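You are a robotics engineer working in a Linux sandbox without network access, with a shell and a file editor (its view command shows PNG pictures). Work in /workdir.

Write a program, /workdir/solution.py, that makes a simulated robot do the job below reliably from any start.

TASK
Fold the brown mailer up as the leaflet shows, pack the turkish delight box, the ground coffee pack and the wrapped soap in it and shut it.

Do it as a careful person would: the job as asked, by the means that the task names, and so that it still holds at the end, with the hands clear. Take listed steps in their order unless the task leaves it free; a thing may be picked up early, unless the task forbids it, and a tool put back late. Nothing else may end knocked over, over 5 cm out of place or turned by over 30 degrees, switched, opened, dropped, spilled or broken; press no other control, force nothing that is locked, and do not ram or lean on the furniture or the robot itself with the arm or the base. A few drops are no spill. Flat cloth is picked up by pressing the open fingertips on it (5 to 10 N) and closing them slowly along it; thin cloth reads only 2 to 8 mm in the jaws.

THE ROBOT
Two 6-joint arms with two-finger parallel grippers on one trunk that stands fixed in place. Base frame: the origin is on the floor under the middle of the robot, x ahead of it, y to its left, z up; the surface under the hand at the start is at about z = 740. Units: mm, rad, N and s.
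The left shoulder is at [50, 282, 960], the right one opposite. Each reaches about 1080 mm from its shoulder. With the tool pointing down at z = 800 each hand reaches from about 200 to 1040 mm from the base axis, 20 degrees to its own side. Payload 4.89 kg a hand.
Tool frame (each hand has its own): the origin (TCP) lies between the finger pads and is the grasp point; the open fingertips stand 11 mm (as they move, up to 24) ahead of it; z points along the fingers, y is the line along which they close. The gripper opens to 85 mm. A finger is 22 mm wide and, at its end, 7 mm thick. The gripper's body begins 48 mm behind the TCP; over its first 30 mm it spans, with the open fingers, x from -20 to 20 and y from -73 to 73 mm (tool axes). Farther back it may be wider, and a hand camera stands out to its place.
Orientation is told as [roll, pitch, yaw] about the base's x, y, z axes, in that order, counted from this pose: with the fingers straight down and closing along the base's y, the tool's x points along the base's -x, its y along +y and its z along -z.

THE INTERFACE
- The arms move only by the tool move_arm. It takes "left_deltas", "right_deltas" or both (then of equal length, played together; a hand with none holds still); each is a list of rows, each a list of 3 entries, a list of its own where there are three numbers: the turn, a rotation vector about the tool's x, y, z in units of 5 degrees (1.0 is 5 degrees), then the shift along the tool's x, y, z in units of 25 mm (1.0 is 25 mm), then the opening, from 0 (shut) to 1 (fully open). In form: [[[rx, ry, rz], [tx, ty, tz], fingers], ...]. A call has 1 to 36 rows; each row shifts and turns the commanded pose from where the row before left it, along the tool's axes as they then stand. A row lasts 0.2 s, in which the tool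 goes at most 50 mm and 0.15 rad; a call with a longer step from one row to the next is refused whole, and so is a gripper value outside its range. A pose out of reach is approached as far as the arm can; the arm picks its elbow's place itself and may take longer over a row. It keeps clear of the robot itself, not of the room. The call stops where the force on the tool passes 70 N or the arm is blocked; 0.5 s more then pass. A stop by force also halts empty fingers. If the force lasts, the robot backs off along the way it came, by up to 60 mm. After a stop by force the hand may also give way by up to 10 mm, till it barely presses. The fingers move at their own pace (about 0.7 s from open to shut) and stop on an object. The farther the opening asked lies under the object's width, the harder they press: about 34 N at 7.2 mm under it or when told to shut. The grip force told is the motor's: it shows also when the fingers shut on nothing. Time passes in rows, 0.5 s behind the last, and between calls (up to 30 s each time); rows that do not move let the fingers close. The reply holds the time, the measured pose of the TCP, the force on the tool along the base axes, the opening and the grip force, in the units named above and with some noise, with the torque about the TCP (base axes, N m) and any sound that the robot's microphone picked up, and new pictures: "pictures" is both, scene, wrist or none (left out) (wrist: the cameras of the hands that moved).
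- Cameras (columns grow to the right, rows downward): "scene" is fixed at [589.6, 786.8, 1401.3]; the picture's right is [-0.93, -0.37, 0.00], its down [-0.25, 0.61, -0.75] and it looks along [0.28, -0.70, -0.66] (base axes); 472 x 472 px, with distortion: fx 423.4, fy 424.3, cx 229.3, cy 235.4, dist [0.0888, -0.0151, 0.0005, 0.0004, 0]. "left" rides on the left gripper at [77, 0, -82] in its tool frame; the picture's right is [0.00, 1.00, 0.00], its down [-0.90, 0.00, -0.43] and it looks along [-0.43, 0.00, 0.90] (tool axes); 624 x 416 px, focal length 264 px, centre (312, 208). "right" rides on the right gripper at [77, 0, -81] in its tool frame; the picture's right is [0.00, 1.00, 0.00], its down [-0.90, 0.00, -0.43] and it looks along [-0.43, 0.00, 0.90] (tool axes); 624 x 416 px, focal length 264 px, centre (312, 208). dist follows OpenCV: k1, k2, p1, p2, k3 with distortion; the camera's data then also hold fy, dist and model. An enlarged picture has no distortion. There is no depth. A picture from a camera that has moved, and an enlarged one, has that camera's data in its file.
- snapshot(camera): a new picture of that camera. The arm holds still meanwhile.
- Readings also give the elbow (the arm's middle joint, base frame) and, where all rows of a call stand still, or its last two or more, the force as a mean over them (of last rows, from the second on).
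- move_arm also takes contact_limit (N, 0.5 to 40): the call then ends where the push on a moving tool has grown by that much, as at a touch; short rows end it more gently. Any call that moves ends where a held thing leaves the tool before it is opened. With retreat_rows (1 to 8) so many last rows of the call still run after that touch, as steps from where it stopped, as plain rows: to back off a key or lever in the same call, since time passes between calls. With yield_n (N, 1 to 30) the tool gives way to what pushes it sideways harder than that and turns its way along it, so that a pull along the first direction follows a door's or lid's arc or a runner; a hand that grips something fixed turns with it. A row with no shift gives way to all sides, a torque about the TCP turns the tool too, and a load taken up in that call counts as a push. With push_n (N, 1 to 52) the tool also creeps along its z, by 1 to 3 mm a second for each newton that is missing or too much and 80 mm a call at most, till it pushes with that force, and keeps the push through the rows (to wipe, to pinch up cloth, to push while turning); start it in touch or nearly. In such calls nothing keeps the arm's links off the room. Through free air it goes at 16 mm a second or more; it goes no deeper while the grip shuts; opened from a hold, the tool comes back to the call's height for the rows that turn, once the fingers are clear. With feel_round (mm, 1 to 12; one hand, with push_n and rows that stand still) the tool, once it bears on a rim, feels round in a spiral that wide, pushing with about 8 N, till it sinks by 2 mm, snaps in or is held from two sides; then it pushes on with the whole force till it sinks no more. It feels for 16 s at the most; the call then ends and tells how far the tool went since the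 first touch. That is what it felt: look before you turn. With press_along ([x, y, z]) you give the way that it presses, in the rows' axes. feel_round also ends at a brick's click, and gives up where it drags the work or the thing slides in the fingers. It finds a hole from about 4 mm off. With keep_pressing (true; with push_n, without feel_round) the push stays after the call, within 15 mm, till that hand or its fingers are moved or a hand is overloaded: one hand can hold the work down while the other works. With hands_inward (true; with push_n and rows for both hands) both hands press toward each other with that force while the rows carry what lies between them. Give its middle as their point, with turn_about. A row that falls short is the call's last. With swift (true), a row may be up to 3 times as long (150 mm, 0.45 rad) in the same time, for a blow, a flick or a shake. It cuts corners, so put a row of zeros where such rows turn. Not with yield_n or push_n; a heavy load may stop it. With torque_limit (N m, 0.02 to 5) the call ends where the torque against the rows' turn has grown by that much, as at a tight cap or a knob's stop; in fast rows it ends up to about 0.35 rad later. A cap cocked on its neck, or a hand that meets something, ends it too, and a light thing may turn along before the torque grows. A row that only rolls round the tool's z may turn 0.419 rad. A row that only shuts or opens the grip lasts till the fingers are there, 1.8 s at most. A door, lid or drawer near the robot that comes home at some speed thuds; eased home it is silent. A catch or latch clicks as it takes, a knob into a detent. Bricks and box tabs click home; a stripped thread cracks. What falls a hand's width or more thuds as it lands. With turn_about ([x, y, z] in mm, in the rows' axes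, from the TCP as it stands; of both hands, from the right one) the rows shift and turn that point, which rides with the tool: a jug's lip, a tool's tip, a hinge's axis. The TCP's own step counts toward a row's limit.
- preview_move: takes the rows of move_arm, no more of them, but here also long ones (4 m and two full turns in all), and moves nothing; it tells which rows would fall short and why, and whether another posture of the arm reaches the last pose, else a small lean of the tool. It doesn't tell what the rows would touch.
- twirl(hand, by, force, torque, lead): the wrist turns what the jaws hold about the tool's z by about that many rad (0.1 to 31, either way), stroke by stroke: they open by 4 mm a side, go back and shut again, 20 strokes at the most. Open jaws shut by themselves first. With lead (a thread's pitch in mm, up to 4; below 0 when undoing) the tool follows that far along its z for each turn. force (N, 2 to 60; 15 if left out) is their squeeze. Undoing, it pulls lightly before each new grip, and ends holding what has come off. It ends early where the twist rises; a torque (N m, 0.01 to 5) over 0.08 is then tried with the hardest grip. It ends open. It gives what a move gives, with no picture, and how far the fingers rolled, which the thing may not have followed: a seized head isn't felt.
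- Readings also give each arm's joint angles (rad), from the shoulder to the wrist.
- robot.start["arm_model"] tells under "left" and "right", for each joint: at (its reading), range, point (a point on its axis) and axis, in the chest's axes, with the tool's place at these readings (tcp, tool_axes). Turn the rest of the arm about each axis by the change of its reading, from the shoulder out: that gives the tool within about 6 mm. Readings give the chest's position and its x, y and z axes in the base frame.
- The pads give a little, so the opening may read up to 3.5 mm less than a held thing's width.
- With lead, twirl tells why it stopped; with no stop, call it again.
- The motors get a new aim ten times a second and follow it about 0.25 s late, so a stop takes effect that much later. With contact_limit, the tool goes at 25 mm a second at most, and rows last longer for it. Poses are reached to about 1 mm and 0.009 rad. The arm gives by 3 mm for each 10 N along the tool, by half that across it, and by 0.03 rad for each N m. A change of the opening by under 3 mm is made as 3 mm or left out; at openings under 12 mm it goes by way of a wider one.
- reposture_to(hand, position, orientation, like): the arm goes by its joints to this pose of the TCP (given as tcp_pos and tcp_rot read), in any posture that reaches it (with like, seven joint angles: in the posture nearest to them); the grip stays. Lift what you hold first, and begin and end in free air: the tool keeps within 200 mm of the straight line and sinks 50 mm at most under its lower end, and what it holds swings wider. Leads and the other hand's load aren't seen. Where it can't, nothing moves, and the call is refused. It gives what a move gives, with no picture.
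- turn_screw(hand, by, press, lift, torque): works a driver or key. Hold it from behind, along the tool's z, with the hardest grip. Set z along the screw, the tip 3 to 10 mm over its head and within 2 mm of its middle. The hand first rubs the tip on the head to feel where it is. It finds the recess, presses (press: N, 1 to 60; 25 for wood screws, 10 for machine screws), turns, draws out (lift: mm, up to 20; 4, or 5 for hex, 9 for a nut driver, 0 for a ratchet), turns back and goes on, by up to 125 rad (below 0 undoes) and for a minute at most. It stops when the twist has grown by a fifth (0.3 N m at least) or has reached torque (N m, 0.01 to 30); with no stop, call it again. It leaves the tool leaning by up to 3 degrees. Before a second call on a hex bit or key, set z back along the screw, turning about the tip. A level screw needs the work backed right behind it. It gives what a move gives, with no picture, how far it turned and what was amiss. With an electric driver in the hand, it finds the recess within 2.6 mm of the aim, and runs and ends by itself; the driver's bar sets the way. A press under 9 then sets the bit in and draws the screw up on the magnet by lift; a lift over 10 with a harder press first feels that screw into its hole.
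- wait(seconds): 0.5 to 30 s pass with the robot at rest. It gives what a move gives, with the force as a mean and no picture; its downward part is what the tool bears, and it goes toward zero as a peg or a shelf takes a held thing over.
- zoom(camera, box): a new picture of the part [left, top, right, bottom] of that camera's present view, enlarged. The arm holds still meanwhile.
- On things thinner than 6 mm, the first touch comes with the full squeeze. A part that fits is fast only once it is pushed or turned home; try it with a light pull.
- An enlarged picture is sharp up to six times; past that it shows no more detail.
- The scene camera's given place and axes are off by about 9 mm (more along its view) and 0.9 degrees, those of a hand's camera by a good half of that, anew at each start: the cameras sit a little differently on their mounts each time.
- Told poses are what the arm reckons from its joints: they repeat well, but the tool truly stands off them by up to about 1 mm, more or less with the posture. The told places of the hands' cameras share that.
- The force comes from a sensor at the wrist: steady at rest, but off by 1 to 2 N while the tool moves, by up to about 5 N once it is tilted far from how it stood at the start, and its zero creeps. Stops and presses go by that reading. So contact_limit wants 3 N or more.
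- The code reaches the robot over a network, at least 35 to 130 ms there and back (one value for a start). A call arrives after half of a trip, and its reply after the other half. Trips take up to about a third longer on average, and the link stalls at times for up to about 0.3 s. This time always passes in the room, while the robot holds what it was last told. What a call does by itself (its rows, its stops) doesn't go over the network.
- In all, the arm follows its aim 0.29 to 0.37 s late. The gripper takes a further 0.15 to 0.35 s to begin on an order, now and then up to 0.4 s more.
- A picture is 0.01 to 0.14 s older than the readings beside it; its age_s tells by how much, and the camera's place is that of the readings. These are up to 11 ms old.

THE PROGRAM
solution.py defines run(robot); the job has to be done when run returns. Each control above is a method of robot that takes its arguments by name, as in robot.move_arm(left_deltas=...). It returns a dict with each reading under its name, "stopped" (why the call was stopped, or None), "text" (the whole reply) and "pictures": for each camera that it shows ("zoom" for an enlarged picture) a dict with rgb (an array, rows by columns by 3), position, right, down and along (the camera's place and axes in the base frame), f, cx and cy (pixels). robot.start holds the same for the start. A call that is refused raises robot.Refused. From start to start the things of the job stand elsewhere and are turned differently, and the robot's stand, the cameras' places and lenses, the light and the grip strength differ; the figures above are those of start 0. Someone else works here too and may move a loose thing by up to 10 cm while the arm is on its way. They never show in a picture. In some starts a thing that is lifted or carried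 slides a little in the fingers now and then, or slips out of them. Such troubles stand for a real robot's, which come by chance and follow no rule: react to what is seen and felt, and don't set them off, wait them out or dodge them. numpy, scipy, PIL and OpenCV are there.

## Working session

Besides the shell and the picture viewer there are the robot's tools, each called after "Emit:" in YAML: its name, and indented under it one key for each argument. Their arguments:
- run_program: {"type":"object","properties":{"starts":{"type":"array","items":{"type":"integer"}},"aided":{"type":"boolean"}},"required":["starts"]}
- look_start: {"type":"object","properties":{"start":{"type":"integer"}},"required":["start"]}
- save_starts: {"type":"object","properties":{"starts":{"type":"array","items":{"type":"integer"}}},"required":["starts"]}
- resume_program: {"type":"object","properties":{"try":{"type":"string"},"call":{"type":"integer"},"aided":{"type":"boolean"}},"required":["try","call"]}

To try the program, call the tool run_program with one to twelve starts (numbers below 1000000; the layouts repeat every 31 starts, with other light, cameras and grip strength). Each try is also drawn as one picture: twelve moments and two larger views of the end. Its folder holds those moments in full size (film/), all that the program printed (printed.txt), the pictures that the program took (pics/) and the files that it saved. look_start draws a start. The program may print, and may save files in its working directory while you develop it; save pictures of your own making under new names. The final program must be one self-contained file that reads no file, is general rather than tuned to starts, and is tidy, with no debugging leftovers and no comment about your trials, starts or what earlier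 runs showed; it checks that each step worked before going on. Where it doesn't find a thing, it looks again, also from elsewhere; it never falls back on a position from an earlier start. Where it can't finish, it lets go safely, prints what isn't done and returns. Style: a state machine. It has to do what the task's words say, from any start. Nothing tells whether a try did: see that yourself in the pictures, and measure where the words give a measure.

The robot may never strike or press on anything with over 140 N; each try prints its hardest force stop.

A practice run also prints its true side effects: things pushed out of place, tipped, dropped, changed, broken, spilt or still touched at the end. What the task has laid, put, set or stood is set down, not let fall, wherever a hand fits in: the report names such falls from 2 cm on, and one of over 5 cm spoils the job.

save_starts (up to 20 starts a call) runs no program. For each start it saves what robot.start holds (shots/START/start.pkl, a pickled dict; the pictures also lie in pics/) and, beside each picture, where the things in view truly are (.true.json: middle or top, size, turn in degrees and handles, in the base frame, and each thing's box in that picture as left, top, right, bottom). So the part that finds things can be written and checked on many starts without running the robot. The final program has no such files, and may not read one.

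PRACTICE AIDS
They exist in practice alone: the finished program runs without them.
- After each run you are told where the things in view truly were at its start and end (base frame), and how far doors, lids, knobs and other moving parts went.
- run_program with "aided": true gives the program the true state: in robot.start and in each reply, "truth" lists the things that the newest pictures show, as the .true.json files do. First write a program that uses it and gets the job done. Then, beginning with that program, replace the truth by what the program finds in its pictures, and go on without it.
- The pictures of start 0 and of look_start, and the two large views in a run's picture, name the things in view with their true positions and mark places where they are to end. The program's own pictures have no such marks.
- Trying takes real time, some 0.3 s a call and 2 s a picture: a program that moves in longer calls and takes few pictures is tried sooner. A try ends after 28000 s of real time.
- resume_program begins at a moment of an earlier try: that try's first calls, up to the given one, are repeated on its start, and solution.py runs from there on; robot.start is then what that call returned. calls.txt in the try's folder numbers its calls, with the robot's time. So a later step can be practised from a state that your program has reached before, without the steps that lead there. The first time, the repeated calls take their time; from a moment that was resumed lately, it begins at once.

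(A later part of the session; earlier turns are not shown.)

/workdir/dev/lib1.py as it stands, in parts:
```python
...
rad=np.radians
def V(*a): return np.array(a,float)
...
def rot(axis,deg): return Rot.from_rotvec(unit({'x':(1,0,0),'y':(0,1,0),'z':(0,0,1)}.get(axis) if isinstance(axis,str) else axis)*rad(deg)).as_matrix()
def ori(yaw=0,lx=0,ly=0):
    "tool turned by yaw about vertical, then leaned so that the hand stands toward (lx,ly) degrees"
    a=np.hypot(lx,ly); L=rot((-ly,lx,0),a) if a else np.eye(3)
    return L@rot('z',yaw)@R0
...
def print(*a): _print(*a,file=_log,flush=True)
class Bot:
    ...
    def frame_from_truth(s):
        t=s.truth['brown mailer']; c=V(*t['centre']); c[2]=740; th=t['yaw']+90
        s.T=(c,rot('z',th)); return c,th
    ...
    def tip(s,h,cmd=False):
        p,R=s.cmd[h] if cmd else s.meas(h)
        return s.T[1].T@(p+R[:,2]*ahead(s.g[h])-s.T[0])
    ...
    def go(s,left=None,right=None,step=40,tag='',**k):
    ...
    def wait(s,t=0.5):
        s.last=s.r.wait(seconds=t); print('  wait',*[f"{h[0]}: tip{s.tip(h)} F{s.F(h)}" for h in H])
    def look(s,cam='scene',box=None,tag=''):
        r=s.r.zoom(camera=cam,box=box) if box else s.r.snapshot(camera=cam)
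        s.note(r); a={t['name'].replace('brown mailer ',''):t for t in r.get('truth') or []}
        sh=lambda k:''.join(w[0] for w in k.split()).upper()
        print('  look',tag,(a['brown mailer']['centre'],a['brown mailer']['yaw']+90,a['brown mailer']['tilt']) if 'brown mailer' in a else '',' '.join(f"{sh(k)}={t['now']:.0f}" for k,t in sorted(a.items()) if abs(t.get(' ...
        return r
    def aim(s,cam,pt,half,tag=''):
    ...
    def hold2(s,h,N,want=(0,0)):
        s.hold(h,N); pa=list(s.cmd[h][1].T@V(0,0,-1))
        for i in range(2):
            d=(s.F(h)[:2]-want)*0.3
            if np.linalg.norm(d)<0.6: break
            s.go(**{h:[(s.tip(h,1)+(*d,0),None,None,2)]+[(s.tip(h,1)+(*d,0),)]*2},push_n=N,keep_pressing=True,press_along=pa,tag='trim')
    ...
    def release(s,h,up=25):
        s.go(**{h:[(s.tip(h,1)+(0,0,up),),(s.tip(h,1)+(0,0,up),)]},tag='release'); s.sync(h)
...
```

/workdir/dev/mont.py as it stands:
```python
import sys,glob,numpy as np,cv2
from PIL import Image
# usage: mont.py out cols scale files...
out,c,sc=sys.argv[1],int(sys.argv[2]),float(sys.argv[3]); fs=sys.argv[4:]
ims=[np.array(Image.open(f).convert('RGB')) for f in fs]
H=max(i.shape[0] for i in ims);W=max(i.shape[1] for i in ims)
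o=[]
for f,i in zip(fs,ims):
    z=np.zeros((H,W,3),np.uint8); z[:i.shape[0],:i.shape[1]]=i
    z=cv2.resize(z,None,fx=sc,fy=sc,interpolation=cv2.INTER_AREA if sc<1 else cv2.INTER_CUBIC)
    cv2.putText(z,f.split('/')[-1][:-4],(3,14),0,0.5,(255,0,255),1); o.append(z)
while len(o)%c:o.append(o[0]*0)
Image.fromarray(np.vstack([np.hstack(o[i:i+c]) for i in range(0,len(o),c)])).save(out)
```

```bash
cd /workdir; python3 dev/mont.py m.png 3 1.0 runs/013_start0/film/04_28s.png runs/013_start0/film/05_35s.png runs/013_start0/film/06_40s.png runs/013_start0/pics/023_scene.png runs/013_start0/pics/028_scene.png runs/013_start0/pics/033_scene.png; ls pics shots/0 shots/0/pics; ls runs/003_start0/pics
```

```text
pics:

shots/0:
pics
start.pkl

shots/0/pics:
000_left.json
000_left.png
000_left.true.json
000_right.json
000_right.png
000_right.true.json
000_scene.json
000_scene.png
000_scene.true.json
000_left.json
000_left.png
000_right.json
000_right.png
000_scene.json
000_scene.png
002_left.json
002_left.png
003_zoom.json
003_zoom.png
005_left.json
005_left.png
006_zoom.json
006_zoom.png
009_left.json
009_left.png
011_left.json
011_left.png
012_scene.json
012_scene.png
013_zoom.json
013_zoom.png
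014_zoom.json
014_zoom.png
```

View /workdir/m.png

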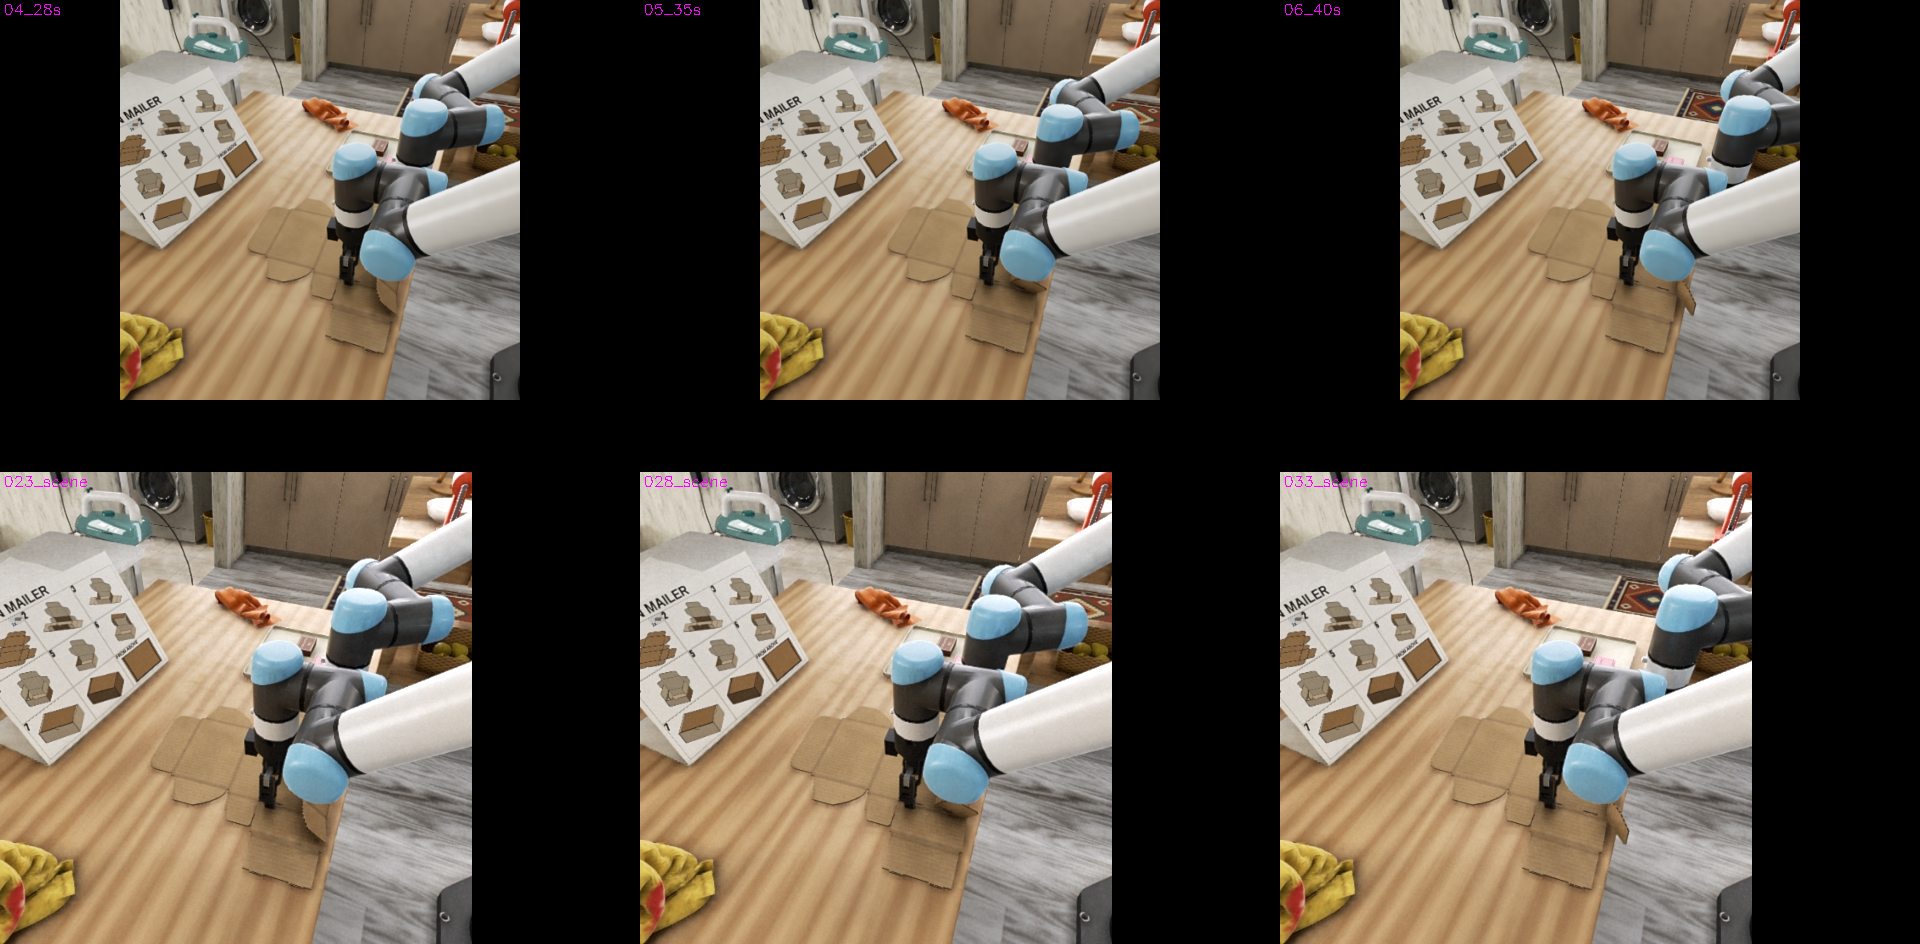

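```bash
cd /workdir; python3 dev/mont.py m.png 3 1.0 runs/003_start0/pics/003_zoom.png runs/003_start0/pics/006_zoom.png runs/003_start0/pics/009_left.png runs/003_start0/pics/011_left.png runs/003_start0/pics/013_zoom.png runs/003_start0/pics/014_zoom.png; cat shots/0/pics/000_scene.true.json | head -c 5000
```

```text
{"time_s": 0.0, "things": [{"name": "brown mailer", "centre": [773.0, 206.0, 741.0], "size": [196.0, 123.0, 3.0], "yaw": -81.0, "tilt": 0, "foot_top_z": [740.0, 743.0], "box": [214, 246, 291, 325]}, {"name": "turkish delight box", "centre": [710.0, -120.0, 755.0], "size": [85.0, 52.0, 22.0], "yaw": -90.0, "tilt": 0, "foot_top_z": [744.0, 766.0], "box": [307, 184, 319, 210]}, {"name": "brown mailer inside", "top": [777.0, 207.0, 743.0], "size": [152.0, 96.0], "yaw": -81.0}, {"name": "ground coffee pack", "centre": [775.0, -215.0, 754.0], "size": [70.0, 45.0, 20.0], "yaw": -90.0, "tilt": 0, "foot_top_z": [744.0, 764.0], "box": [294, 166, 317, 185]}, {"name": "wrapped soap", "centre": [835.0, -115.0, 754.0], "size": [60.0, 42.0, 20.0], "yaw": -90.0, "tilt": 0, "foot_top_z": [744.0, 764.0], "box": [262, 179, 285, 200]}, {"name": "brown mailer front wall", "centre": [682.0, 192.0, 741.0], "moves": "turns", "axis": [-0.15, 0.99, 0.0], "pivot": [712.0, 197.0, 741.0], "now": 0.0, "shut_open": [90.0, 0.0], "box": [278, 256, 320, 331]}, {"name": "brown mailer left front ear", "centre": [664.0, 313.0, 741.0], "handles": [[664.0, 335.0, 741.0]], "moves": "turns", "axis": [0.99, 0.15, 0.0], "pivot": [666.0, 285.0, 741.0], "now": -0.0, "shut_open": [90.0, 0.0], "box": [276, 324, 311, 355]}, {"name": "brown mailer left outer wall", "centre": [753.0, 335.0, 741.0], "moves": "turns", "axis": [0.99, 0.15, 0.0], "pivot": [758.0, 303.0, 741.0], "now": 0.0, "shut_open": [90.0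, 0.0], "box": [205, 313, 278, 354]}, {"name": "brown mailer left wall top", "centre": [748.0, 369.0, 741.0], "moves": "turns", "axis": [0.99, 0.15, 0.0], "pivot": [748.0, 365.0, 741.0], "now": 0.0, "shut_open": [90.0, 0.0], "box": [206, 340, 271, 356]}, {"name": "cream goods tray", "centre": [770.0, -165.0, 747.0], "size": [260.0, 250.0, 14.0], "yaw": -90.0, "tilt": 0, "foot_top_z": [740.0, 754.0], "box": [243, 153, 358, 227]}, {"name": "brown mailer right front ear", "centre": [701.0, 71.0, 741.0], "handles": [[709.0, 50.0, 741.0]], "moves": "turns", "axis": [-0.99, -0.15, 0.0], "pivot": [695.0, 98.0, 741.0], "now": -0.0, "shut_open": [90.0, 0.0], "box": [292, 239, 318, 260]}, {"name": "brown mailer left inner wall", "centre": [742.0, 403.0, 741.0], "handles": [[739.0, 426.0, 741.0]], "moves": "turns", "axis": [0.99, 0.15, 0.0], "pivot": [747.0, 372.0, 741.0], "now": 0.0, "shut_open": [90.0, 0.0], "box": [197, 344, 271, 388]}, {"name": "brown mailer back wall", "centre": [865.0, 220.0, 741.0], "moves": "turns", "axis": [0.15, -0.99, 0.0], "pivot": [834.0, 216.0, 741.0], "now": -0.0, "shut_open": [90.0, 0.0], "box": [183, 243, 236, 312]}, {"name": "brown mailer right outer wall", "centre": [793.0, 78.0, 741.0], "moves": "turns", "axis": [-0.99, -0.15, 0.0], "pivot": [788.0, 109.0, 741.0], "now": 0.0, "shut_open": [90.0, 0.0], "box": [237, 228, 294, 255]}, {"name": "brown mailer left back ear", "centre": [845.0, 341.0, 741.0], "handles": [[838.0, 362.0, 741.0]], "moves": "turns", "axis": [0.99, 0.15, 0.0], "pivot": [851.0, 314.0, 741.0], "now": 0.0, "shut_open": [90.0, 0.0], "box": [181, 306, 213, 336]}, {"name": "brown mailer right wall top", "centre": [799.0, 43.0, 741.0], "moves": "turns", "axis": [-0.99, -0.15, 0.0], "pivot": [798.0, 47.0, 741.0], "now": 0.0, "shut_open":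 [90.0, 0.0], "box": [243, 227, 292, 236]}]}
```

View /workdir/m.png

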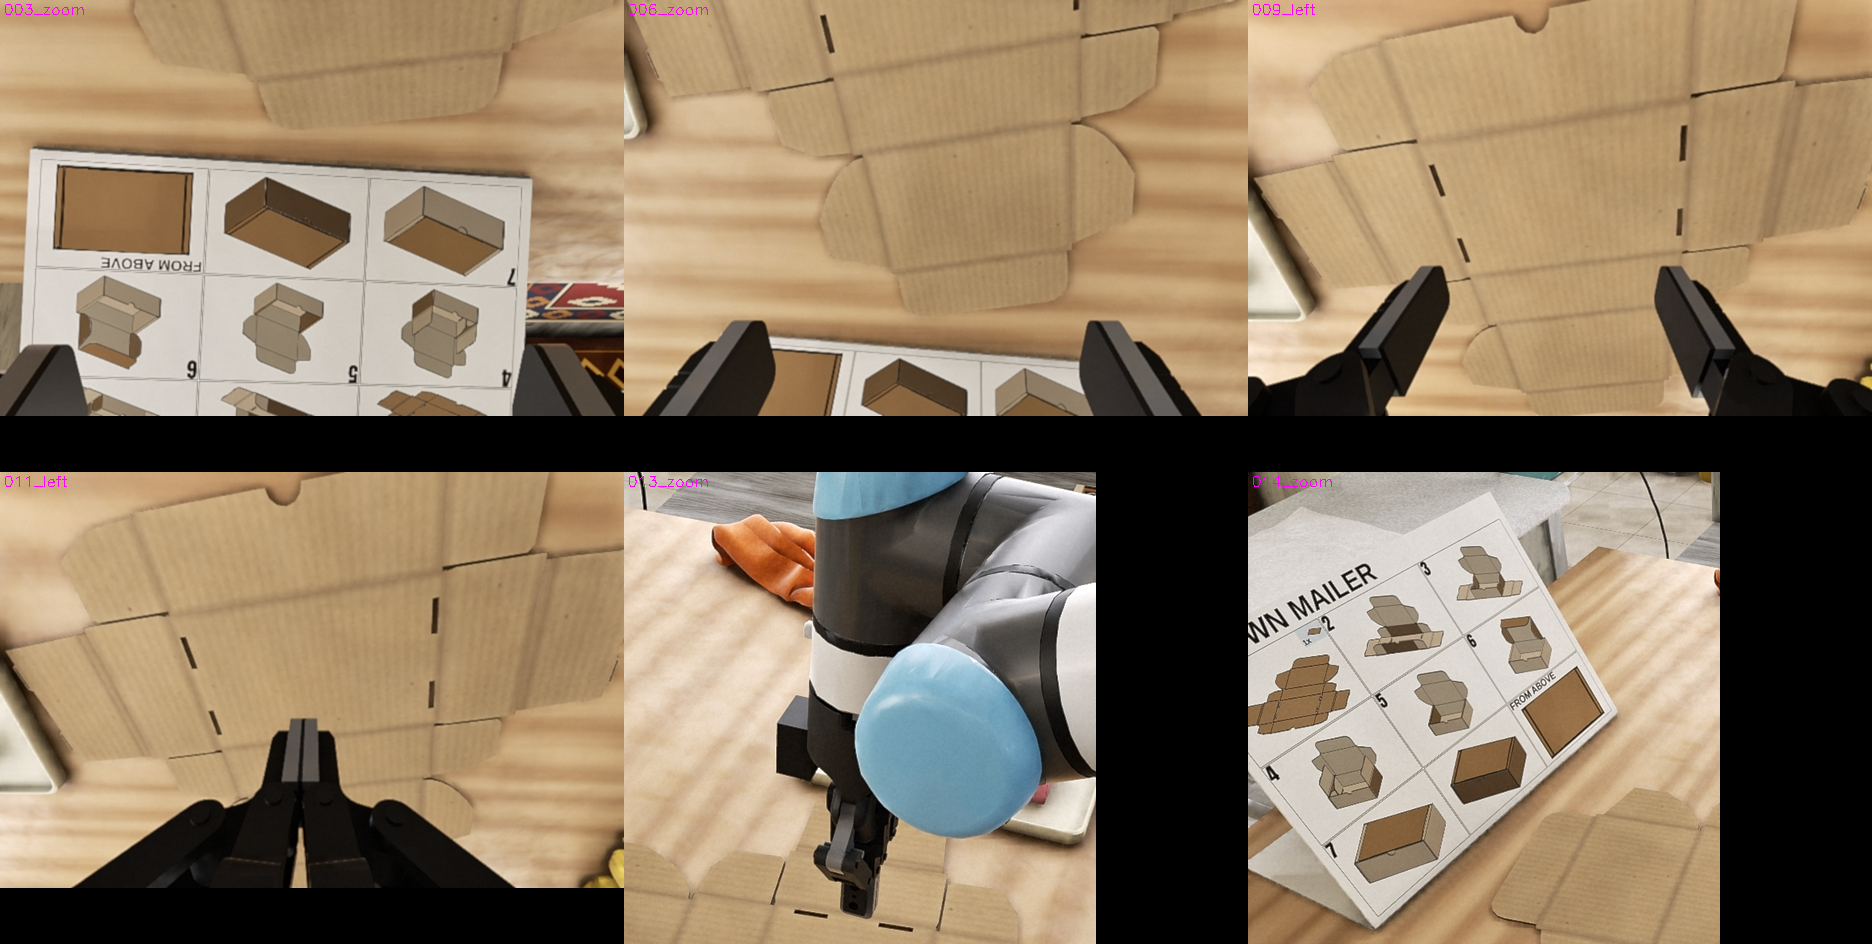

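```bash
cd /workdir; cut -c1-110 runs/013_start0/calls.txt | sed -n 20,40p; cat runs/013_start0/printed.txt | head -30; python3 - <<'E'
import pickle,numpy as np,json
s=pickle.load(open('shots/0/start.pkl','rb'))
print(json.dumps(s['arm_model'])[:2500])
E
```

```text
20 28.5 s snapshot
21 30.7 s move_arm
22 30.8 s snapshot
23 34.0 s move_arm
24 35.1 s wait
25 35.3 s snapshot
26 36.7 s move_arm
27 37.8 s wait
28 37.9 s snapshot
29 40.3 s move_arm
30 40.4 s snapshot
31 42.2 s move_arm
32 43.7 s move_arm
33 44.8 s wait
34 44.9 s snapshot
35 46.5 s move_arm
36 46.6 s snapshot
37 48.2 s move_arm
38 49.4 s wait
39 49.5 s snapshot
40 51.3 s move_arm
{"left": {"at": [0.07592, 0.32777, 0.0, 1.62124, 1.94901, 1.5701, 0.07487], "range": [[-2.96706, 2.96706], [-1.65806, 1.95477], [0.0, 0.0], [0.03491, 2.86234], [-1.15192, 4.76475], [-2.96706, 2.96706], [-3.05433, 3.05433]], "point": [[60.0, 420.0, 0.0], [49.5, 282.4, 0.0], [49.5, 282.4, 0.0], [195.9, 402.6, 402.4], [559.2, 375.0, 257.6], [549.5, 248.4, 257.6], [649.2, 240.8, 157.6]], "axis": [[0.0, 0.0, -1.0], [0.0758, 0.9971, 0.0], [0.0, 0.0, 0.0], [0.0758, 0.9971, 0.0], [-0.0758, -0.9971, 0.0], [0.9971, -0.0758, -0.0001], [0.0001, 0.0006, 1.0]], "slides": [false, false, false, false, false, false, false], "tcp": [649.2, 240.7, 15.5], "tool_axes": [[-1.0, 0.0009, 0.0001], [0.0009, 1.0, -0.0006], [-0.0001, -0.0006, -1.0]]}, "right": {"at": [0.17994, 0.30247, 0.0, 1.60308, 1.90398, 1.57202, 0.18117], "range": [[-2.96706, 2.96706], [-1.65806, 1.95477], [0.0, 0.0], [0.03491, 2.86234], [-1.15192, 4.76475], [-2.96706, 2.96706], [-3.05433, 3.05433]], "point": [[60.0, -420.0, 0.0], [35.3, -284.2, 0.0], [35.3, -284.2, 0.0], [183.3, -390.5, 405.7], [547.6, -324.2, 277.0], [524.8, -199.2, 277.0], [623.1, -181.5, 176.8]], "axis": [[0.0, 0.0,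 1.0], [-0.179, 0.9838, 0.0], [0.0, 0.0, 0.0], [-0.179, 0.9838, 0.0], [0.179, -0.9838, 0.0], [-0.9838, -0.179, 0.0014], [-0.0011, -0.0015, -1.0]], "slides": [false, false, false, false, false, false, false], "tcp": [622.9, -181.7, 34.8], "tool_axes": [[-1.0, 0.0012, 0.0011], [0.0012, 1.0, -0.0015], [-0.0011, -0.0015, -1.0]]}}
```

```bash
cd /workdir; cat dev/lib1.py > solution.py; cat >> solution.py <<'E'
def chain(al,ph,r):
    a,b,c=rad(al),rad(al+ph/2),rad(al+ph)
    return V(98.2,1.5)+63.2*V(np.cos(a),np.sin(a))+6.6*V(np.cos(b),np.sin(b))+r*V(np.cos(c),np.sin(c))+1.5*V(np.sin(c),-np.cos(c))
def run(robot):
    b=Bot(robot); c,th=b.frame_from_truth(); b.T=(c,rot('z',3.6))
    b.go(right=[((-130,-200,150),)]); b.release('left',90)
    P=V(-61.5,45,28); R=ori(-90)
    b.go(left=[((-61.5,45,95),R,40),(P,)]); b.go(left=[(P,R,0,4),(P,),(P,)]); b.look(tag='pinched'); b.wait()
    def about(pt,ax,a): Q=rot(ax,a); return (V(*pt)+Q@(P-pt),Q@R)
    b.go(left=[(P+(0,0,40),)],step=15); b.wait(); b.look(tag='lifted 40')
    b.go(left=[(P,)],step=15)
    b.go(left=[about((-61.5,0,1.5),'y',-a) for a in (8,16,24,30)]); b.wait(); b.look(tag='pitch 30')
    b.go(left=[about((-61.5,0,1.5),'y',-a) for a in (20,10,0)]); b.look(tag='back')
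    for s in (-1,1):
        b.go(left=[about((0,98.2*s,1.5),'x',-s*a) for a in range(7,50,7)]); b.wait(); b.look(tag='roll 49'); print(b.last['left_wrist_torque'])
        b.go(left=[about((0,98.2*s,1.5),'x',-s*a) for a in range(42,-1,-7)]); b.look(tag='back')
    b.go(left=[(P,R,40,3),(P,),(P+(0,0,70),)]); b.look(tag='let go'); c,th=b.frame_from_truth()
    b.go(left=[((0,200,130),ori(0,0,20),0),((0,245,60),ori(0,0,45),0),((0,245,9),)],right=[((20,-45,100),ori(90,0,-20),85),((20,-45,20),),((20,-45,5.5),)])
    b.hold2('right',20,(0,0))
    def wp(al,ph,L,w,back=0):
        p=chain(al,ph,50); u=V(np.cos(rad(L)),-np.sin(rad(L))); q=p+u*(w/2+back)
        return ((0,q[0],q[1]),ori(0,0,L),w)
    b.go(left=[((0,218,9),),wp(25,20,45,0,7),wp(40,32,45,0,7),wp(55,45,40,30,7)],step=15); b.look(tag='55/45')
    b.go(left=[wp(66,54,35,55,7),wp(80,68,30,64,4),wp(90,80,30,64,0)],step=15); b.look(tag='90/80')
    def dn(ps):
        L=min(30,(90-ps)/2.5); p=chain(90,90+ps,50); return wp(90,90+ps,L,(100-p[0])/np.cos(rad(L)))
    for pss in ((0,15,30),(45,60),(70,77),(83,),(90,)):
        b.go(left=[dn(p)+(2,) for p in pss]); print('    grip',b.last['left_finger_force']); b.look(tag=f'psi {pss[-1]}')
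    t=b.tip('left',1)
    b.go(left=[(t,None,0,2),(t,),(t,)]); print('    grip',b.last['left_finger_force']); b.look(tag='squeezed')
    b.go(left=[(t,None,30,3),(t,),(t+(0,0,80),)]); b.look(tag='free'); b.wait(2); b.look('left'); b.aim('scene',(0,80,30),110)
E
```

```text
(no output)
```

Emit:
resume_program:
  try: "013_start0"
  call: 30
  aided: true

```text
start 0: the program ran to its end; ended at 109 s after 52 calls; force stops 0; side effects: parcel is still touched; parcel back is still touched; picture: runs/014_start0/film.png
truly, at the start (base frame, mm): brown mailer middle [773.0, 206.0, 741.0], turned -81.0 degrees; turkish delight box middle [710.0, -120.0, 755.0], turned -90.0 degrees; brown mailer inside top [777.0, 207.0, 743.0], turned -81.0 degrees; ground coffee pack middle [775.0, -215.0, 754.0], turned -90.0 degrees; wrapped soap middle [835.0, -115.0, 754.0], turned -90.0 degrees; brown mailer front wall middle [682.0, 192.0, 741.0], turned to 0.0 degrees (shut 90.0, open 0.0); brown mailer left front ear middle [664.0, 313.0, 741.0], turned to -0.0 degrees (shut 90.0, open 0.0); brown mailer left outer wall middle [753.0, 335.0, 741.0], turned to 0.0 degrees (shut 90.0, open 0.0); brown mailer left wall top middle [748.0, 369.0, 741.0], turned to 0.0 degrees (shut 90.0, open 0.0); cream goods tray middle [770.0, -165.0, 747.0], turned -90.0 degrees; brown mailer right front ear middle [701.0, 71.0, 741.0], turned to -0.0 degrees (shut 90.0, open 0.0); brown mailer left inner wall middle [742.0, 403.0, 741.0], turned to 0.0 degrees (shut 90.0, open 0.0); brown mailer back wall middle [865.0, 220.0, 741.0], turned to -0.0 degrees (shut 90.0, open 0.0); brown mailer right outer wall middle [793.0, 78.0, 741.0], turned to 0.0 degrees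 (shut 90.0, open 0.0); brown mailer left back ear middle [845.0, 341.0, 741.0], turned to 0.0 degrees (shut 90.0, open 0.0); brown mailer right wall top middle [799.0, 43.0, 741.0], turned to 0.0 degrees (shut 90.0, open 0.0)
truly, at the end (base frame, mm): brown mailer middle [671.0, 218.0, 741.0], turned -87.0 degrees; brown mailer inside top [675.0, 218.0, 743.0], turned -87.0 degrees; wrapped soap middle [835.0, -115.0, 754.0], turned -90.0 degrees; brown mailer left inner wall middle [664.0, 329.0, 811.0], turned to 1.5 degrees (shut 90.0, open 0.0); brown mailer left wall top middle [663.0, 356.0, 790.0], turned to 94.3 degrees (shut 90.0, open 0.0); brown mailer right outer wall middle [679.0, 88.0, 743.0], turned to 2.2 degrees (shut 90.0, open 0.0); brown mailer back wall middle [764.0, 224.0, 741.0], turned to 0.0 degrees (shut 90.0, open 0.0); brown mailer left outer wall middle [664.0, 338.0, 765.0], turned to 46.9 degrees (shut 90.0, open 0.0); brown mailer front wall middle [605.0, 214.0, 772.0], turned to 81.6 degrees (shut 90.0, open 0.0); brown mailer right back ear middle [770.0, 101.0, 742.0], turned to 1.1 degrees (shut 90.0, open 0.0); brown mailer left front ear middle [581.0, 329.0, 769.0], turned to -40.2 degrees (shut 90.0, open 0.0); brown mailer right front ear middle [596.0, 97.0, 769.0], turned to -38.0 degrees (shut 90.0, open 0.0); brown mailer left back ear middle [755.0, 345.0, 747.0], turned to 12.4 degrees (shut 90.0, open 0.0); brown mailer right inner wall middle [683.0, 19.0, 747.0], turned to 1.0 degrees (shut 90.0, open 0.0); brown mailer lid middle [855.0, 229.0, 742.0], turned to -0.0 degrees (shut 90.0, open 0.0); brown mailer right lid wing middle [863.0, 119.0, 742.0], turned to 1.3 degrees (shut 90.0, open 0.0)
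truly, parts that move: brown mailer front wall turns from 90 (shut) to 0 (open) degrees: 0 at the start, 0 to 161 on the way, 81.6 at the end; brown mailer left front ear turns from 90 (shut) to 0 (open) degrees: -0 at the start, -77.4 to -0 on the way, -40.2 at the end; brown mailer left outer wall turns from 90 (shut) to 0 (open) degrees: 0 at the start, 0 to 89.9 on the way, 46.9 at the end; brown mailer left wall top turns from 90 (shut) to 0 (open) degrees: 0 at the start, 0 to 160.4 on the way, 94.3 at the end; brown mailer right front ear turns from 90 (shut) to 0 (open) degrees: -0 at the start, -77.4 to -0 on the way, -38 at the end; brown mailer left inner wall turns from 90 (shut) to 0 (open) degrees: 0 at the start, -5.2 to 11.1 on the way, 1.5 at the end; brown mailer back wall turns from 90 (shut) to 0 (open) degrees: -0 at the start, -0.2 to 0.2 on the way, 0 at the end; brown mailer right outer wall turns from 90 (shut) to 0 (open) degrees: 0 at the start, 0 to 15.6 on the way, 2.2 at the end
```

```bash
cd /workdir; cat runs/014_start0/log.txt; ls runs/014_start0/pics/*.png | tail -18 | tr '\n' ' '; python3 dev/mont.py m.png 5 0.8 $(ls runs/014_start0/pics/*.png | tail -20)
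```

```text
 t42 r: tip[-130.1 -199.1  149.5] e[-0.1  0.9 -0.5] F[-0.3  0.3  0.8] w0.0 
release t44 l: tip[36.4 57.  83. ] e[-2.4  0.3 -9.5] F[ 0.9  0.8 -1.1] w85.3 
 t48 l: tip[-61.3  44.7  27.2] e[ 0.2 -0.3 -0.8] F[ 0.5  0.6 -0.2] w40.0 
 t50 l: tip[-61.3  44.8  27.5] e[ 0.2 -0.2 -0.5] F[ 0.3  0.2 -0.6] w2.9 
  look pinched ([672.0, 216.0, 742.0], 4.0, 0) FW=90 LFE=-40 RFE=-40
  wait l: tip[-61.3  44.8  27.5] F[ 0.8  0.1 -0.7] r: tip[-129.7 -198.9  149.5] F[0.1 0.1 0.9]
 t53 l: tip[-61.5  45.   67.1] e[ 0.  -0.  -0.9] F[ 0.8  0.1 -1.7] w2.9 
  wait l: tip[-61.5  45.   67.1] F[ 0.7 -0.1 -1.6] r: tip[-129.7 -198.9  149.5] F[-0.1  0.2  0.6]
  look lifted 40 ([671.0, 216.0, 774.0], 4.0, 6) FW=83 LFE=-40 RFE=-40
 t56 l: tip[-61.5  45.   27.9] e[ 0.  -0.  -0.1] F[0.2 0.3 0.6] w2.9 
 t58 l: tip[-76.3  44.3  29.2] e[-1.5 -0.7  4.7] F[-5.7 -1.5 15.1] w2.9 
  wait l: tip[-76.4  44.2  29.1] F[-5.6 -1.1 14.2] r: tip[-130.  -199.   149.7] F[0.1 0.2 0.8]
  look pitch 30 ([670.0, 216.0, 745.0], 4.0, 1) FW=60 LFE=-38 RFE=-16
 t61 l: tip[-61.6  44.5  27.9] e[-0.1 -0.5 -0.1] F[0.1 1.1 2.5] w2.9 
  look back ([672.0, 216.0, 742.0], 4.0, 0) FW=90 LFE=-39 RFE=-29
   TEXT left hand out of reach, approached as far as the arm can: row 5 (row 5: the arm would meet the other arm; short by 5.0 mm and 0.035 rad)
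 t63 l: tip[-60.5   6.1 103.2] e[0. 0. 0.] F[0.6 1.7 3.7] w3.1 
  wait l: tip[-60.6   6.1 103.2] F[0.8 1.9 3.8] r: tip[-129.7 -199.   149.6] F[0.2 0.3 0.8]
  look roll 49 ([674.0, 193.0, 800.0], 4.0, 27) FW=91 LFE=-39 RFE=-40 RIW=5 ROW=16 RWT=6
[-0.67, -0.17, 0.18]
   TEXT left hand out of reach, approached as far as the arm can: row 1 (row 1: the arm would meet the other arm; short by 11.0 mm and 0.087 rad)
 t65 l: tip[-60.6   6.1 103.2] e[0. 0. 0.] F[0.9 1.4 3.6] w3.1 
  look back ([674.0, 193.0, 800.0], 4.0, 27) FW=91 LFE=-39 RFE=-40 RIW=5 ROW=16 RWT=6
 t69 l: tip[-61.3  85.1  60.4] e[0.2 1.8 1.4] F[ 0.9 -2.   3.2] w3.1 
  wait l: tip[-61.3  85.1  60.5] F[ 1.  -2.5  2.9] r: tip[-129.7 -198.8  149.6] F[0.1 0.7 0.9]
  look roll 49 ([667.0, 259.0, 827.0], 2.0, 51) FW=100 LBE=30 LFE=-71 LOW=49 RFE=-38 RIW=1 ROW=3 RWT=1
[0.29, -0.13, -0.32]
 t72 l: tip[-61.8  47.7  29. ] e[-0.3  2.7  1. ] F[-0.4  2.2  5.5] w2.9 
  look back ([671.0, 218.0, 743.0], 4.0, 1) FW=90 LBE=13 LFE=-40 LOW=22 RFE=-38 RIW=1 ROW=3 RWT=1
 t75 l: tip[-62.2  45.6  96.8] e[-0.7  0.6 -1.2] F[ 0.7  0.2 -0.3] w40.0 
  look let go ([671.0, 218.0, 742.0], 4.0, 0) FW=90 LBE=13 LFE=-40 LOW=22 RFE=-38 RIW=1 ROW=2 RWT=1
 t80 l: tip[ -0.2 246.6  11.1] e[-0.2  1.6  2.1] F[ 1.8  0.6 -0.2] w0.0 r: tip[ 20.4 -44.3   5.4] e[ 0.4  0.7 -0.1] F[0.5 2.9 2.6] w85.3 
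hold t82 r: tip[ 20.4 -44.3   5.1] e[0. 0. 0.] F[-1.6  2.  21. ] w85.5 
trim t84 r: tip[ 20.4 -44.3   5.2] e[0. 0. 0.] F[-1.4  2.  19. ] w85.5 
trim t85 r: tip[ 20.4 -44.2   5.1] e[0. 0. 0.] F[-1.3 -0.5 21. ] w85.5 
 t89 l: tip[  0.1 146.2  95.4] e[0.1 0.7 0.4] F[1.4 0.5 0.3] w29.9 
  look 55/45 ([671.0, 218.0, 741.0], 4.0, 0) FW=90 LBE=13 LFE=-40 LIW=6 LOW=70 LWT=6 RBE=1 RFE=-38 ROW=2 RWT=1
 t92 l: tip[-0.2 73.8 63.4] e[-0.2  1.1 -0.5] F[0.6 1.4 1.7] w64.7 
  look 90/80 ([671.0, 218.0, 741.0], 4.0, 0) FW=88 LBE=13 LFE=-67 LIW=11 LOW=90 LWT=66 RBE=1 RFE=-38 ROW=2 RWT=1
 t94 l: tip[ 0.2 75.9 32.1] e[ 0.2  1.7 -0.7] F[ 0.9 -0.1  1.1] w56.7 
    grip 0.3
  look psi 30 ([671.0, 218.0, 741.0], 4.0, 0) FW=82 LBE=13 LFE=-49 LIW=10 LOW=86 LWT=108 RBE=1 RFE=-38 ROW=2 RWT=1
   TEXT stopped in row 4 (left hand): the held thing left the tool; the commanded pose is now the measured one
 t96 l: tip[ 0.3 84.8 19.7] e[0. 0. 0.] F[0.8 0.1 2.2] w32.8 stopped in row 4 (
    grip 1.5
  look psi 60 ([671.0, 218.0, 741.0], 4.0, 0) FW=82 LBE=13 LFE=-41 LIW=7 LOW=78 LWT=138 RBE=1 RFE=-38 ROW=2 RWT=1
 t98 l: tip[ 0.3 89.1 18.4] e[ 0.3 -0.4  2.3] F[-1.6  1.   4.4] w24.4 
    grip 10.8
  look psi 77 ([671.0, 218.0, 741.0], 4.0, 0) FW=82 LBE=13 LFE=-44 LIW=6 LOW=83 LWT=150 RBE=1 RFE=-38 ROW=2 RWT=1
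 t100 l: tip[ 0.3 89.6 18.2] e[ 0.3 -2.4  2.9] F[-1.4 -2.9  4.8] w24.7 
    grip 33.4
  look psi 83 ([671.0, 218.0, 741.0], 3.0, 0) FW=82 LBE=12 LFE=-44 LOW=83 LWT=155 RBE=1 RFE=-38 ROW=2 RWT=1
 t102 l: tip[ 0.5 90.4 18.3] e[ 0.5 -4.6  3.6] F[-0.2 -7.2  6.7] w25.2 
    grip 34.3
  look psi 90 ([671.0, 218.0, 741.0], 3.0, 0) FW=82 LBE=12 LFE=-44 LIW=-5 LOW=83 LWT=160 RBE=1 RFE=-38 ROW=2 RWT=1
 t103 l: tip[ 0.5 90.8 18.5] e[ 0.5 -4.3  3.8] F[-0.4 -7.2  6.5] w25.2 
    grip 34.1
  look squeezed ([671.0, 218.0, 741.0], 3.0, 0) FW=82 LBE=12 LFE=-44 LIW=-5 LOW=83 LWT=160 RBE=1 RFE=-38 ROW=2 RWT=1
 t105 l: tip[ 0.3 94.8 95.2] e[ 0.3 -0.2  0.5] F[ 0.1 -0.4 -0.7] w29.1 
  look free ([671.0, 218.0, 741.0], 3.0, 0) FW=82 LBE=12 LFE=-40 LIW=2 LOW=47 LWT=94 RBE=1 RFE=-38 ROW=2
  wait l: tip[ 0.3 94.9 95.2] F[ 0.4  0.1 -1. ] r: tip[ 20.5 -43.9   5. ] F[-0.9  0.1 19.2]
  look  ([671.0, 218.0, 741.0], 3.0, 0) FW=82 LBE=12 LFE=-40 LIW=2 LOW=47 LWT=94 RBE=1 RFE=-38 ROW=2
  look  ([671.0, 218.0, 741.0], 3.0, 0) FW=82 LBE=12 LFE=-40 LIW=2 LOW=47 LWT=94 RBE=1 RFE=-38 ROW=2
runs/014_start0/pics/051_scene.png runs/014_start0/pics/053_scene.png runs/014_start0/pics/056_scene.png runs/014_start0/pics/058_scene.png runs/014_start0/pics/061_scene.png runs/014_start0/pics/063_scene.png runs/014_start0/pics/065_scene.png runs/014_start0/pics/073_scene.png runs/014_start0/pics/075_scene.png runs/014_start0/pics/077_scene.png runs/014_start0/pics/079_scene.png runs/014_start0/pics/081_scene.png runs/014_start0/pics/083_scene.png runs/014_start0/pics/085_scene.png runs/014_start0/pics/087_scene.png runs/014_start0/pics/089_scene.png runs/014_start0/pics/091_left.png runs/014_start0/pics/092_zoom.png 
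```

View /workdir/m.png

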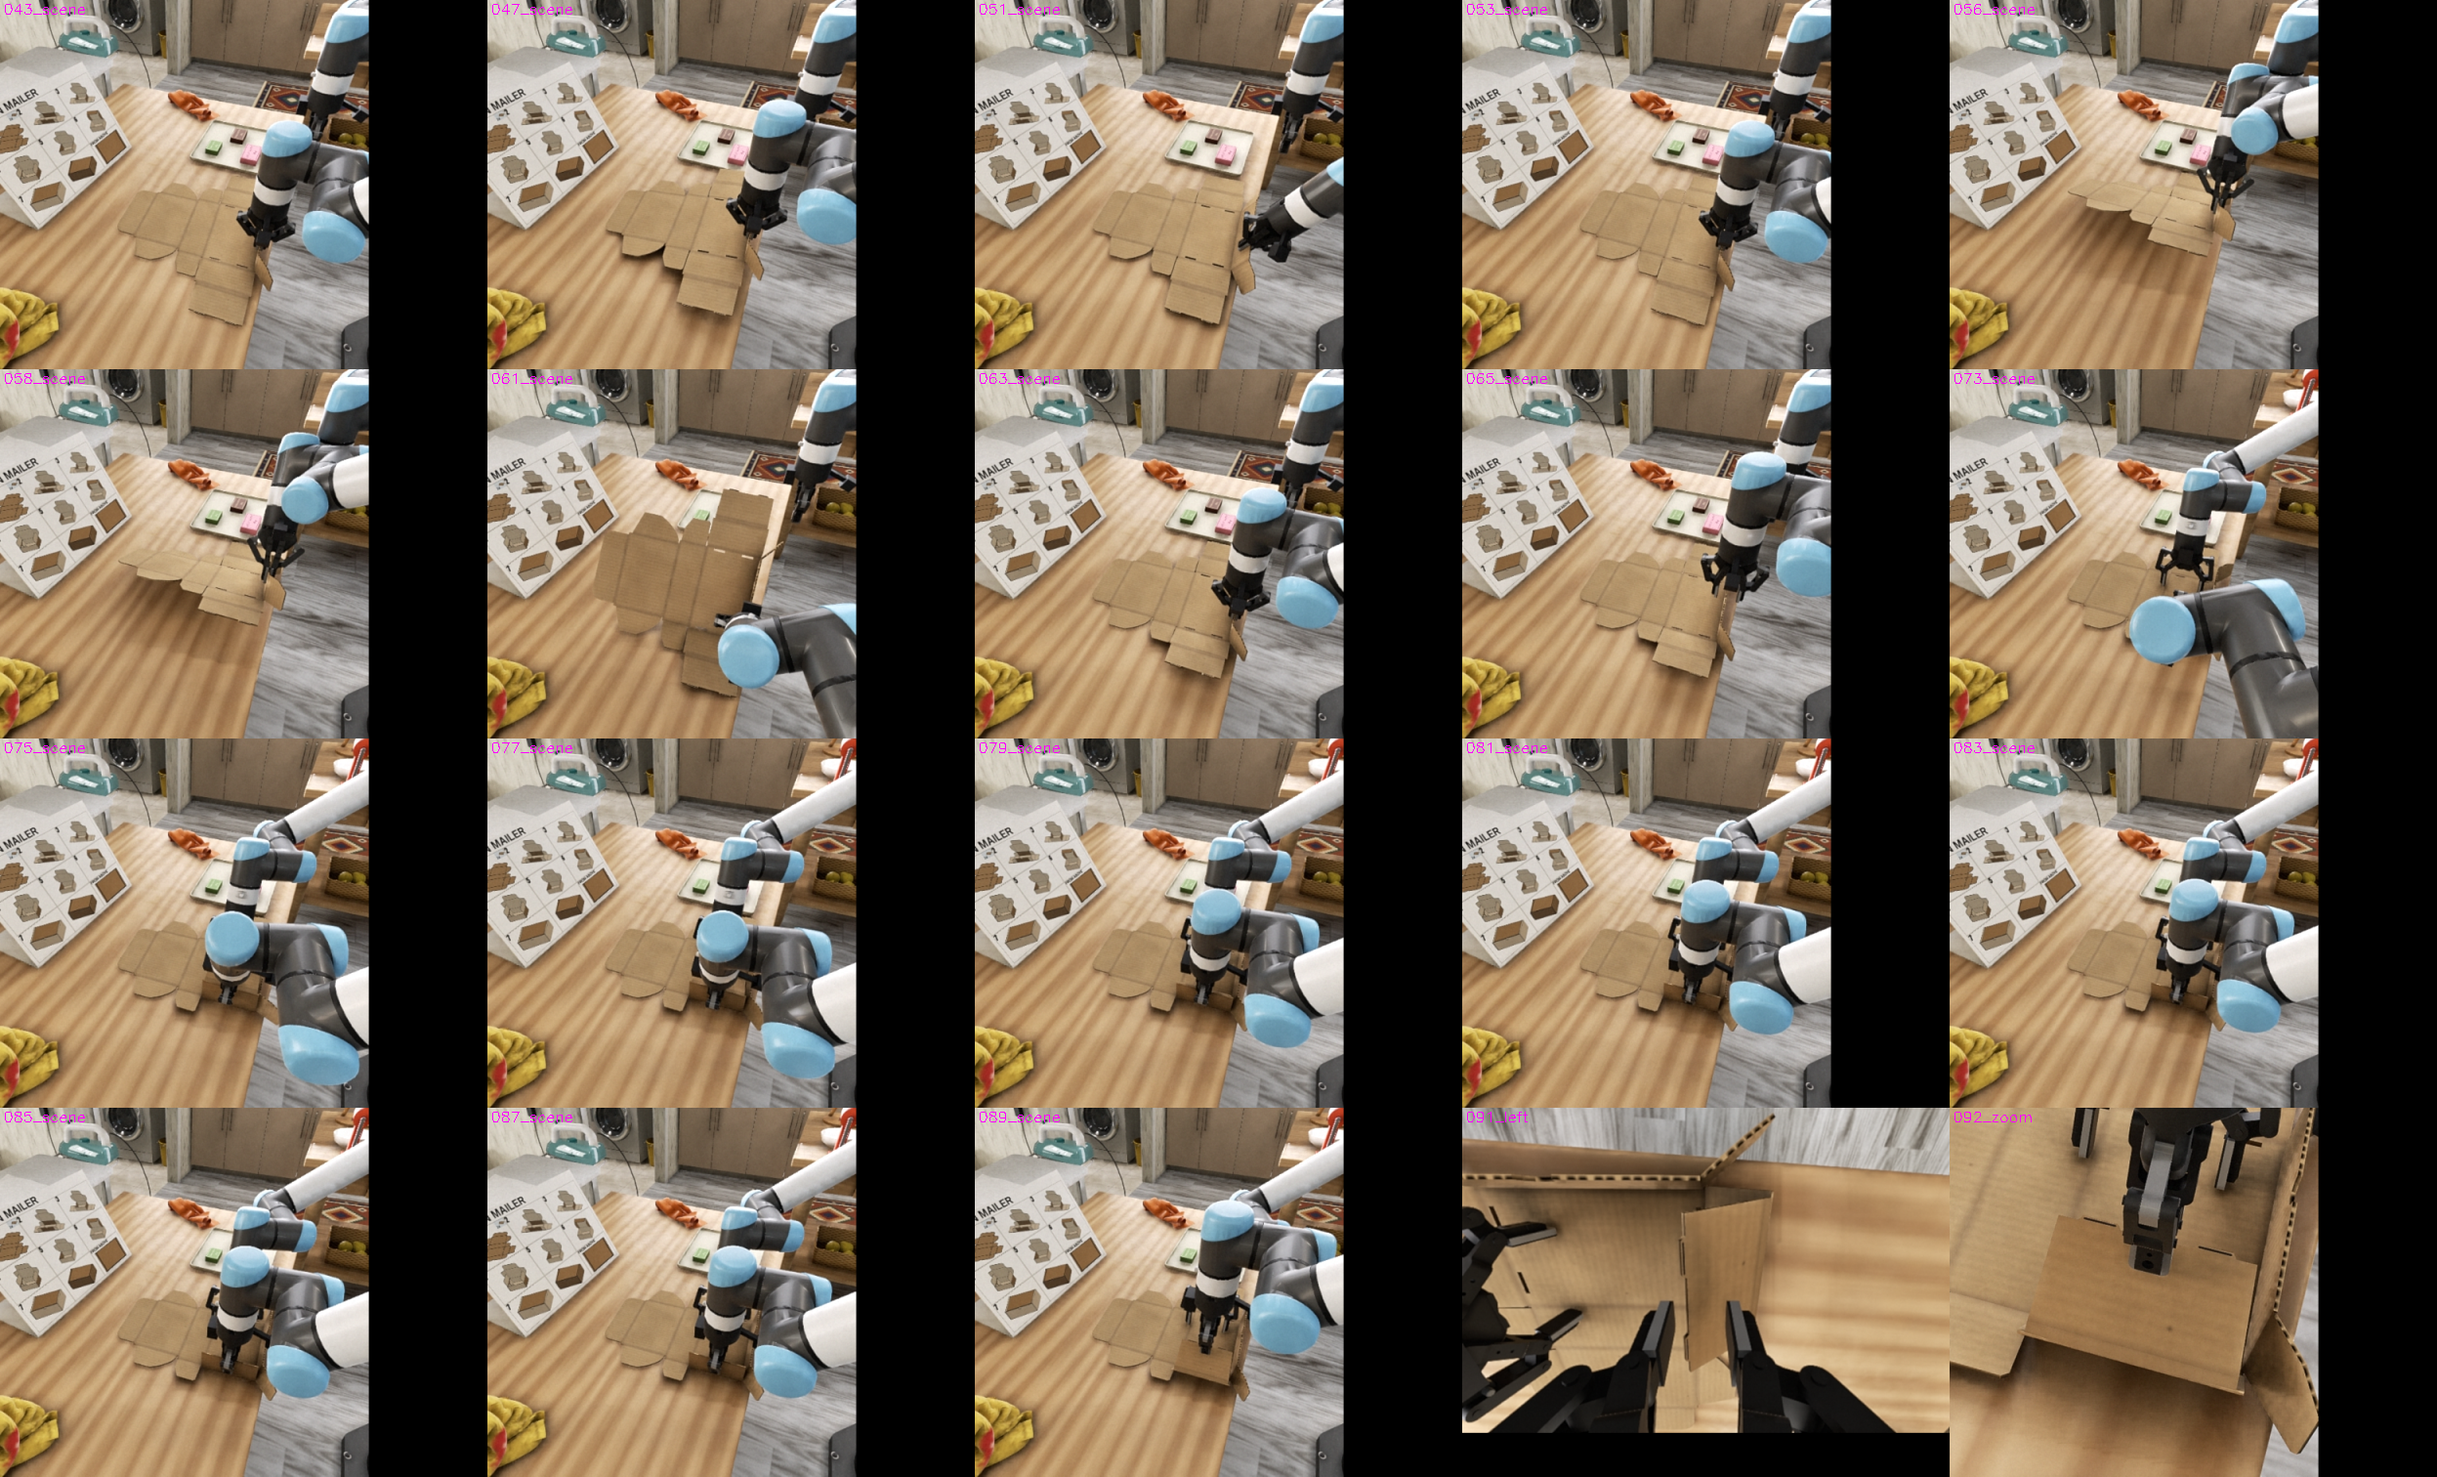

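```bash
cd /workdir
python3 - <<'E'
import cv2,json,numpy as np
ims=[]
for f,box in (('runs/014_start0/pics/091_left.png',(230,40,450,350)),('runs/014_start0/pics/092_zoom.png',(200,110,472,420)),('runs/003_start0/pics/011_left.png',(420,20,624,330)),('runs/003_start0/pics/009_left.png',(0,100,220,410))):
    im=cv2.imread(f)[box[1]:box[3],box[0]:box[2]]; ims.append(cv2.resize(im,None,fx=2.4,fy=2.4,interpolation=cv2.INTER_CUBIC))
cv2.imwrite('m.png',np.hstack(ims))
E
```

```text
(no output)
```

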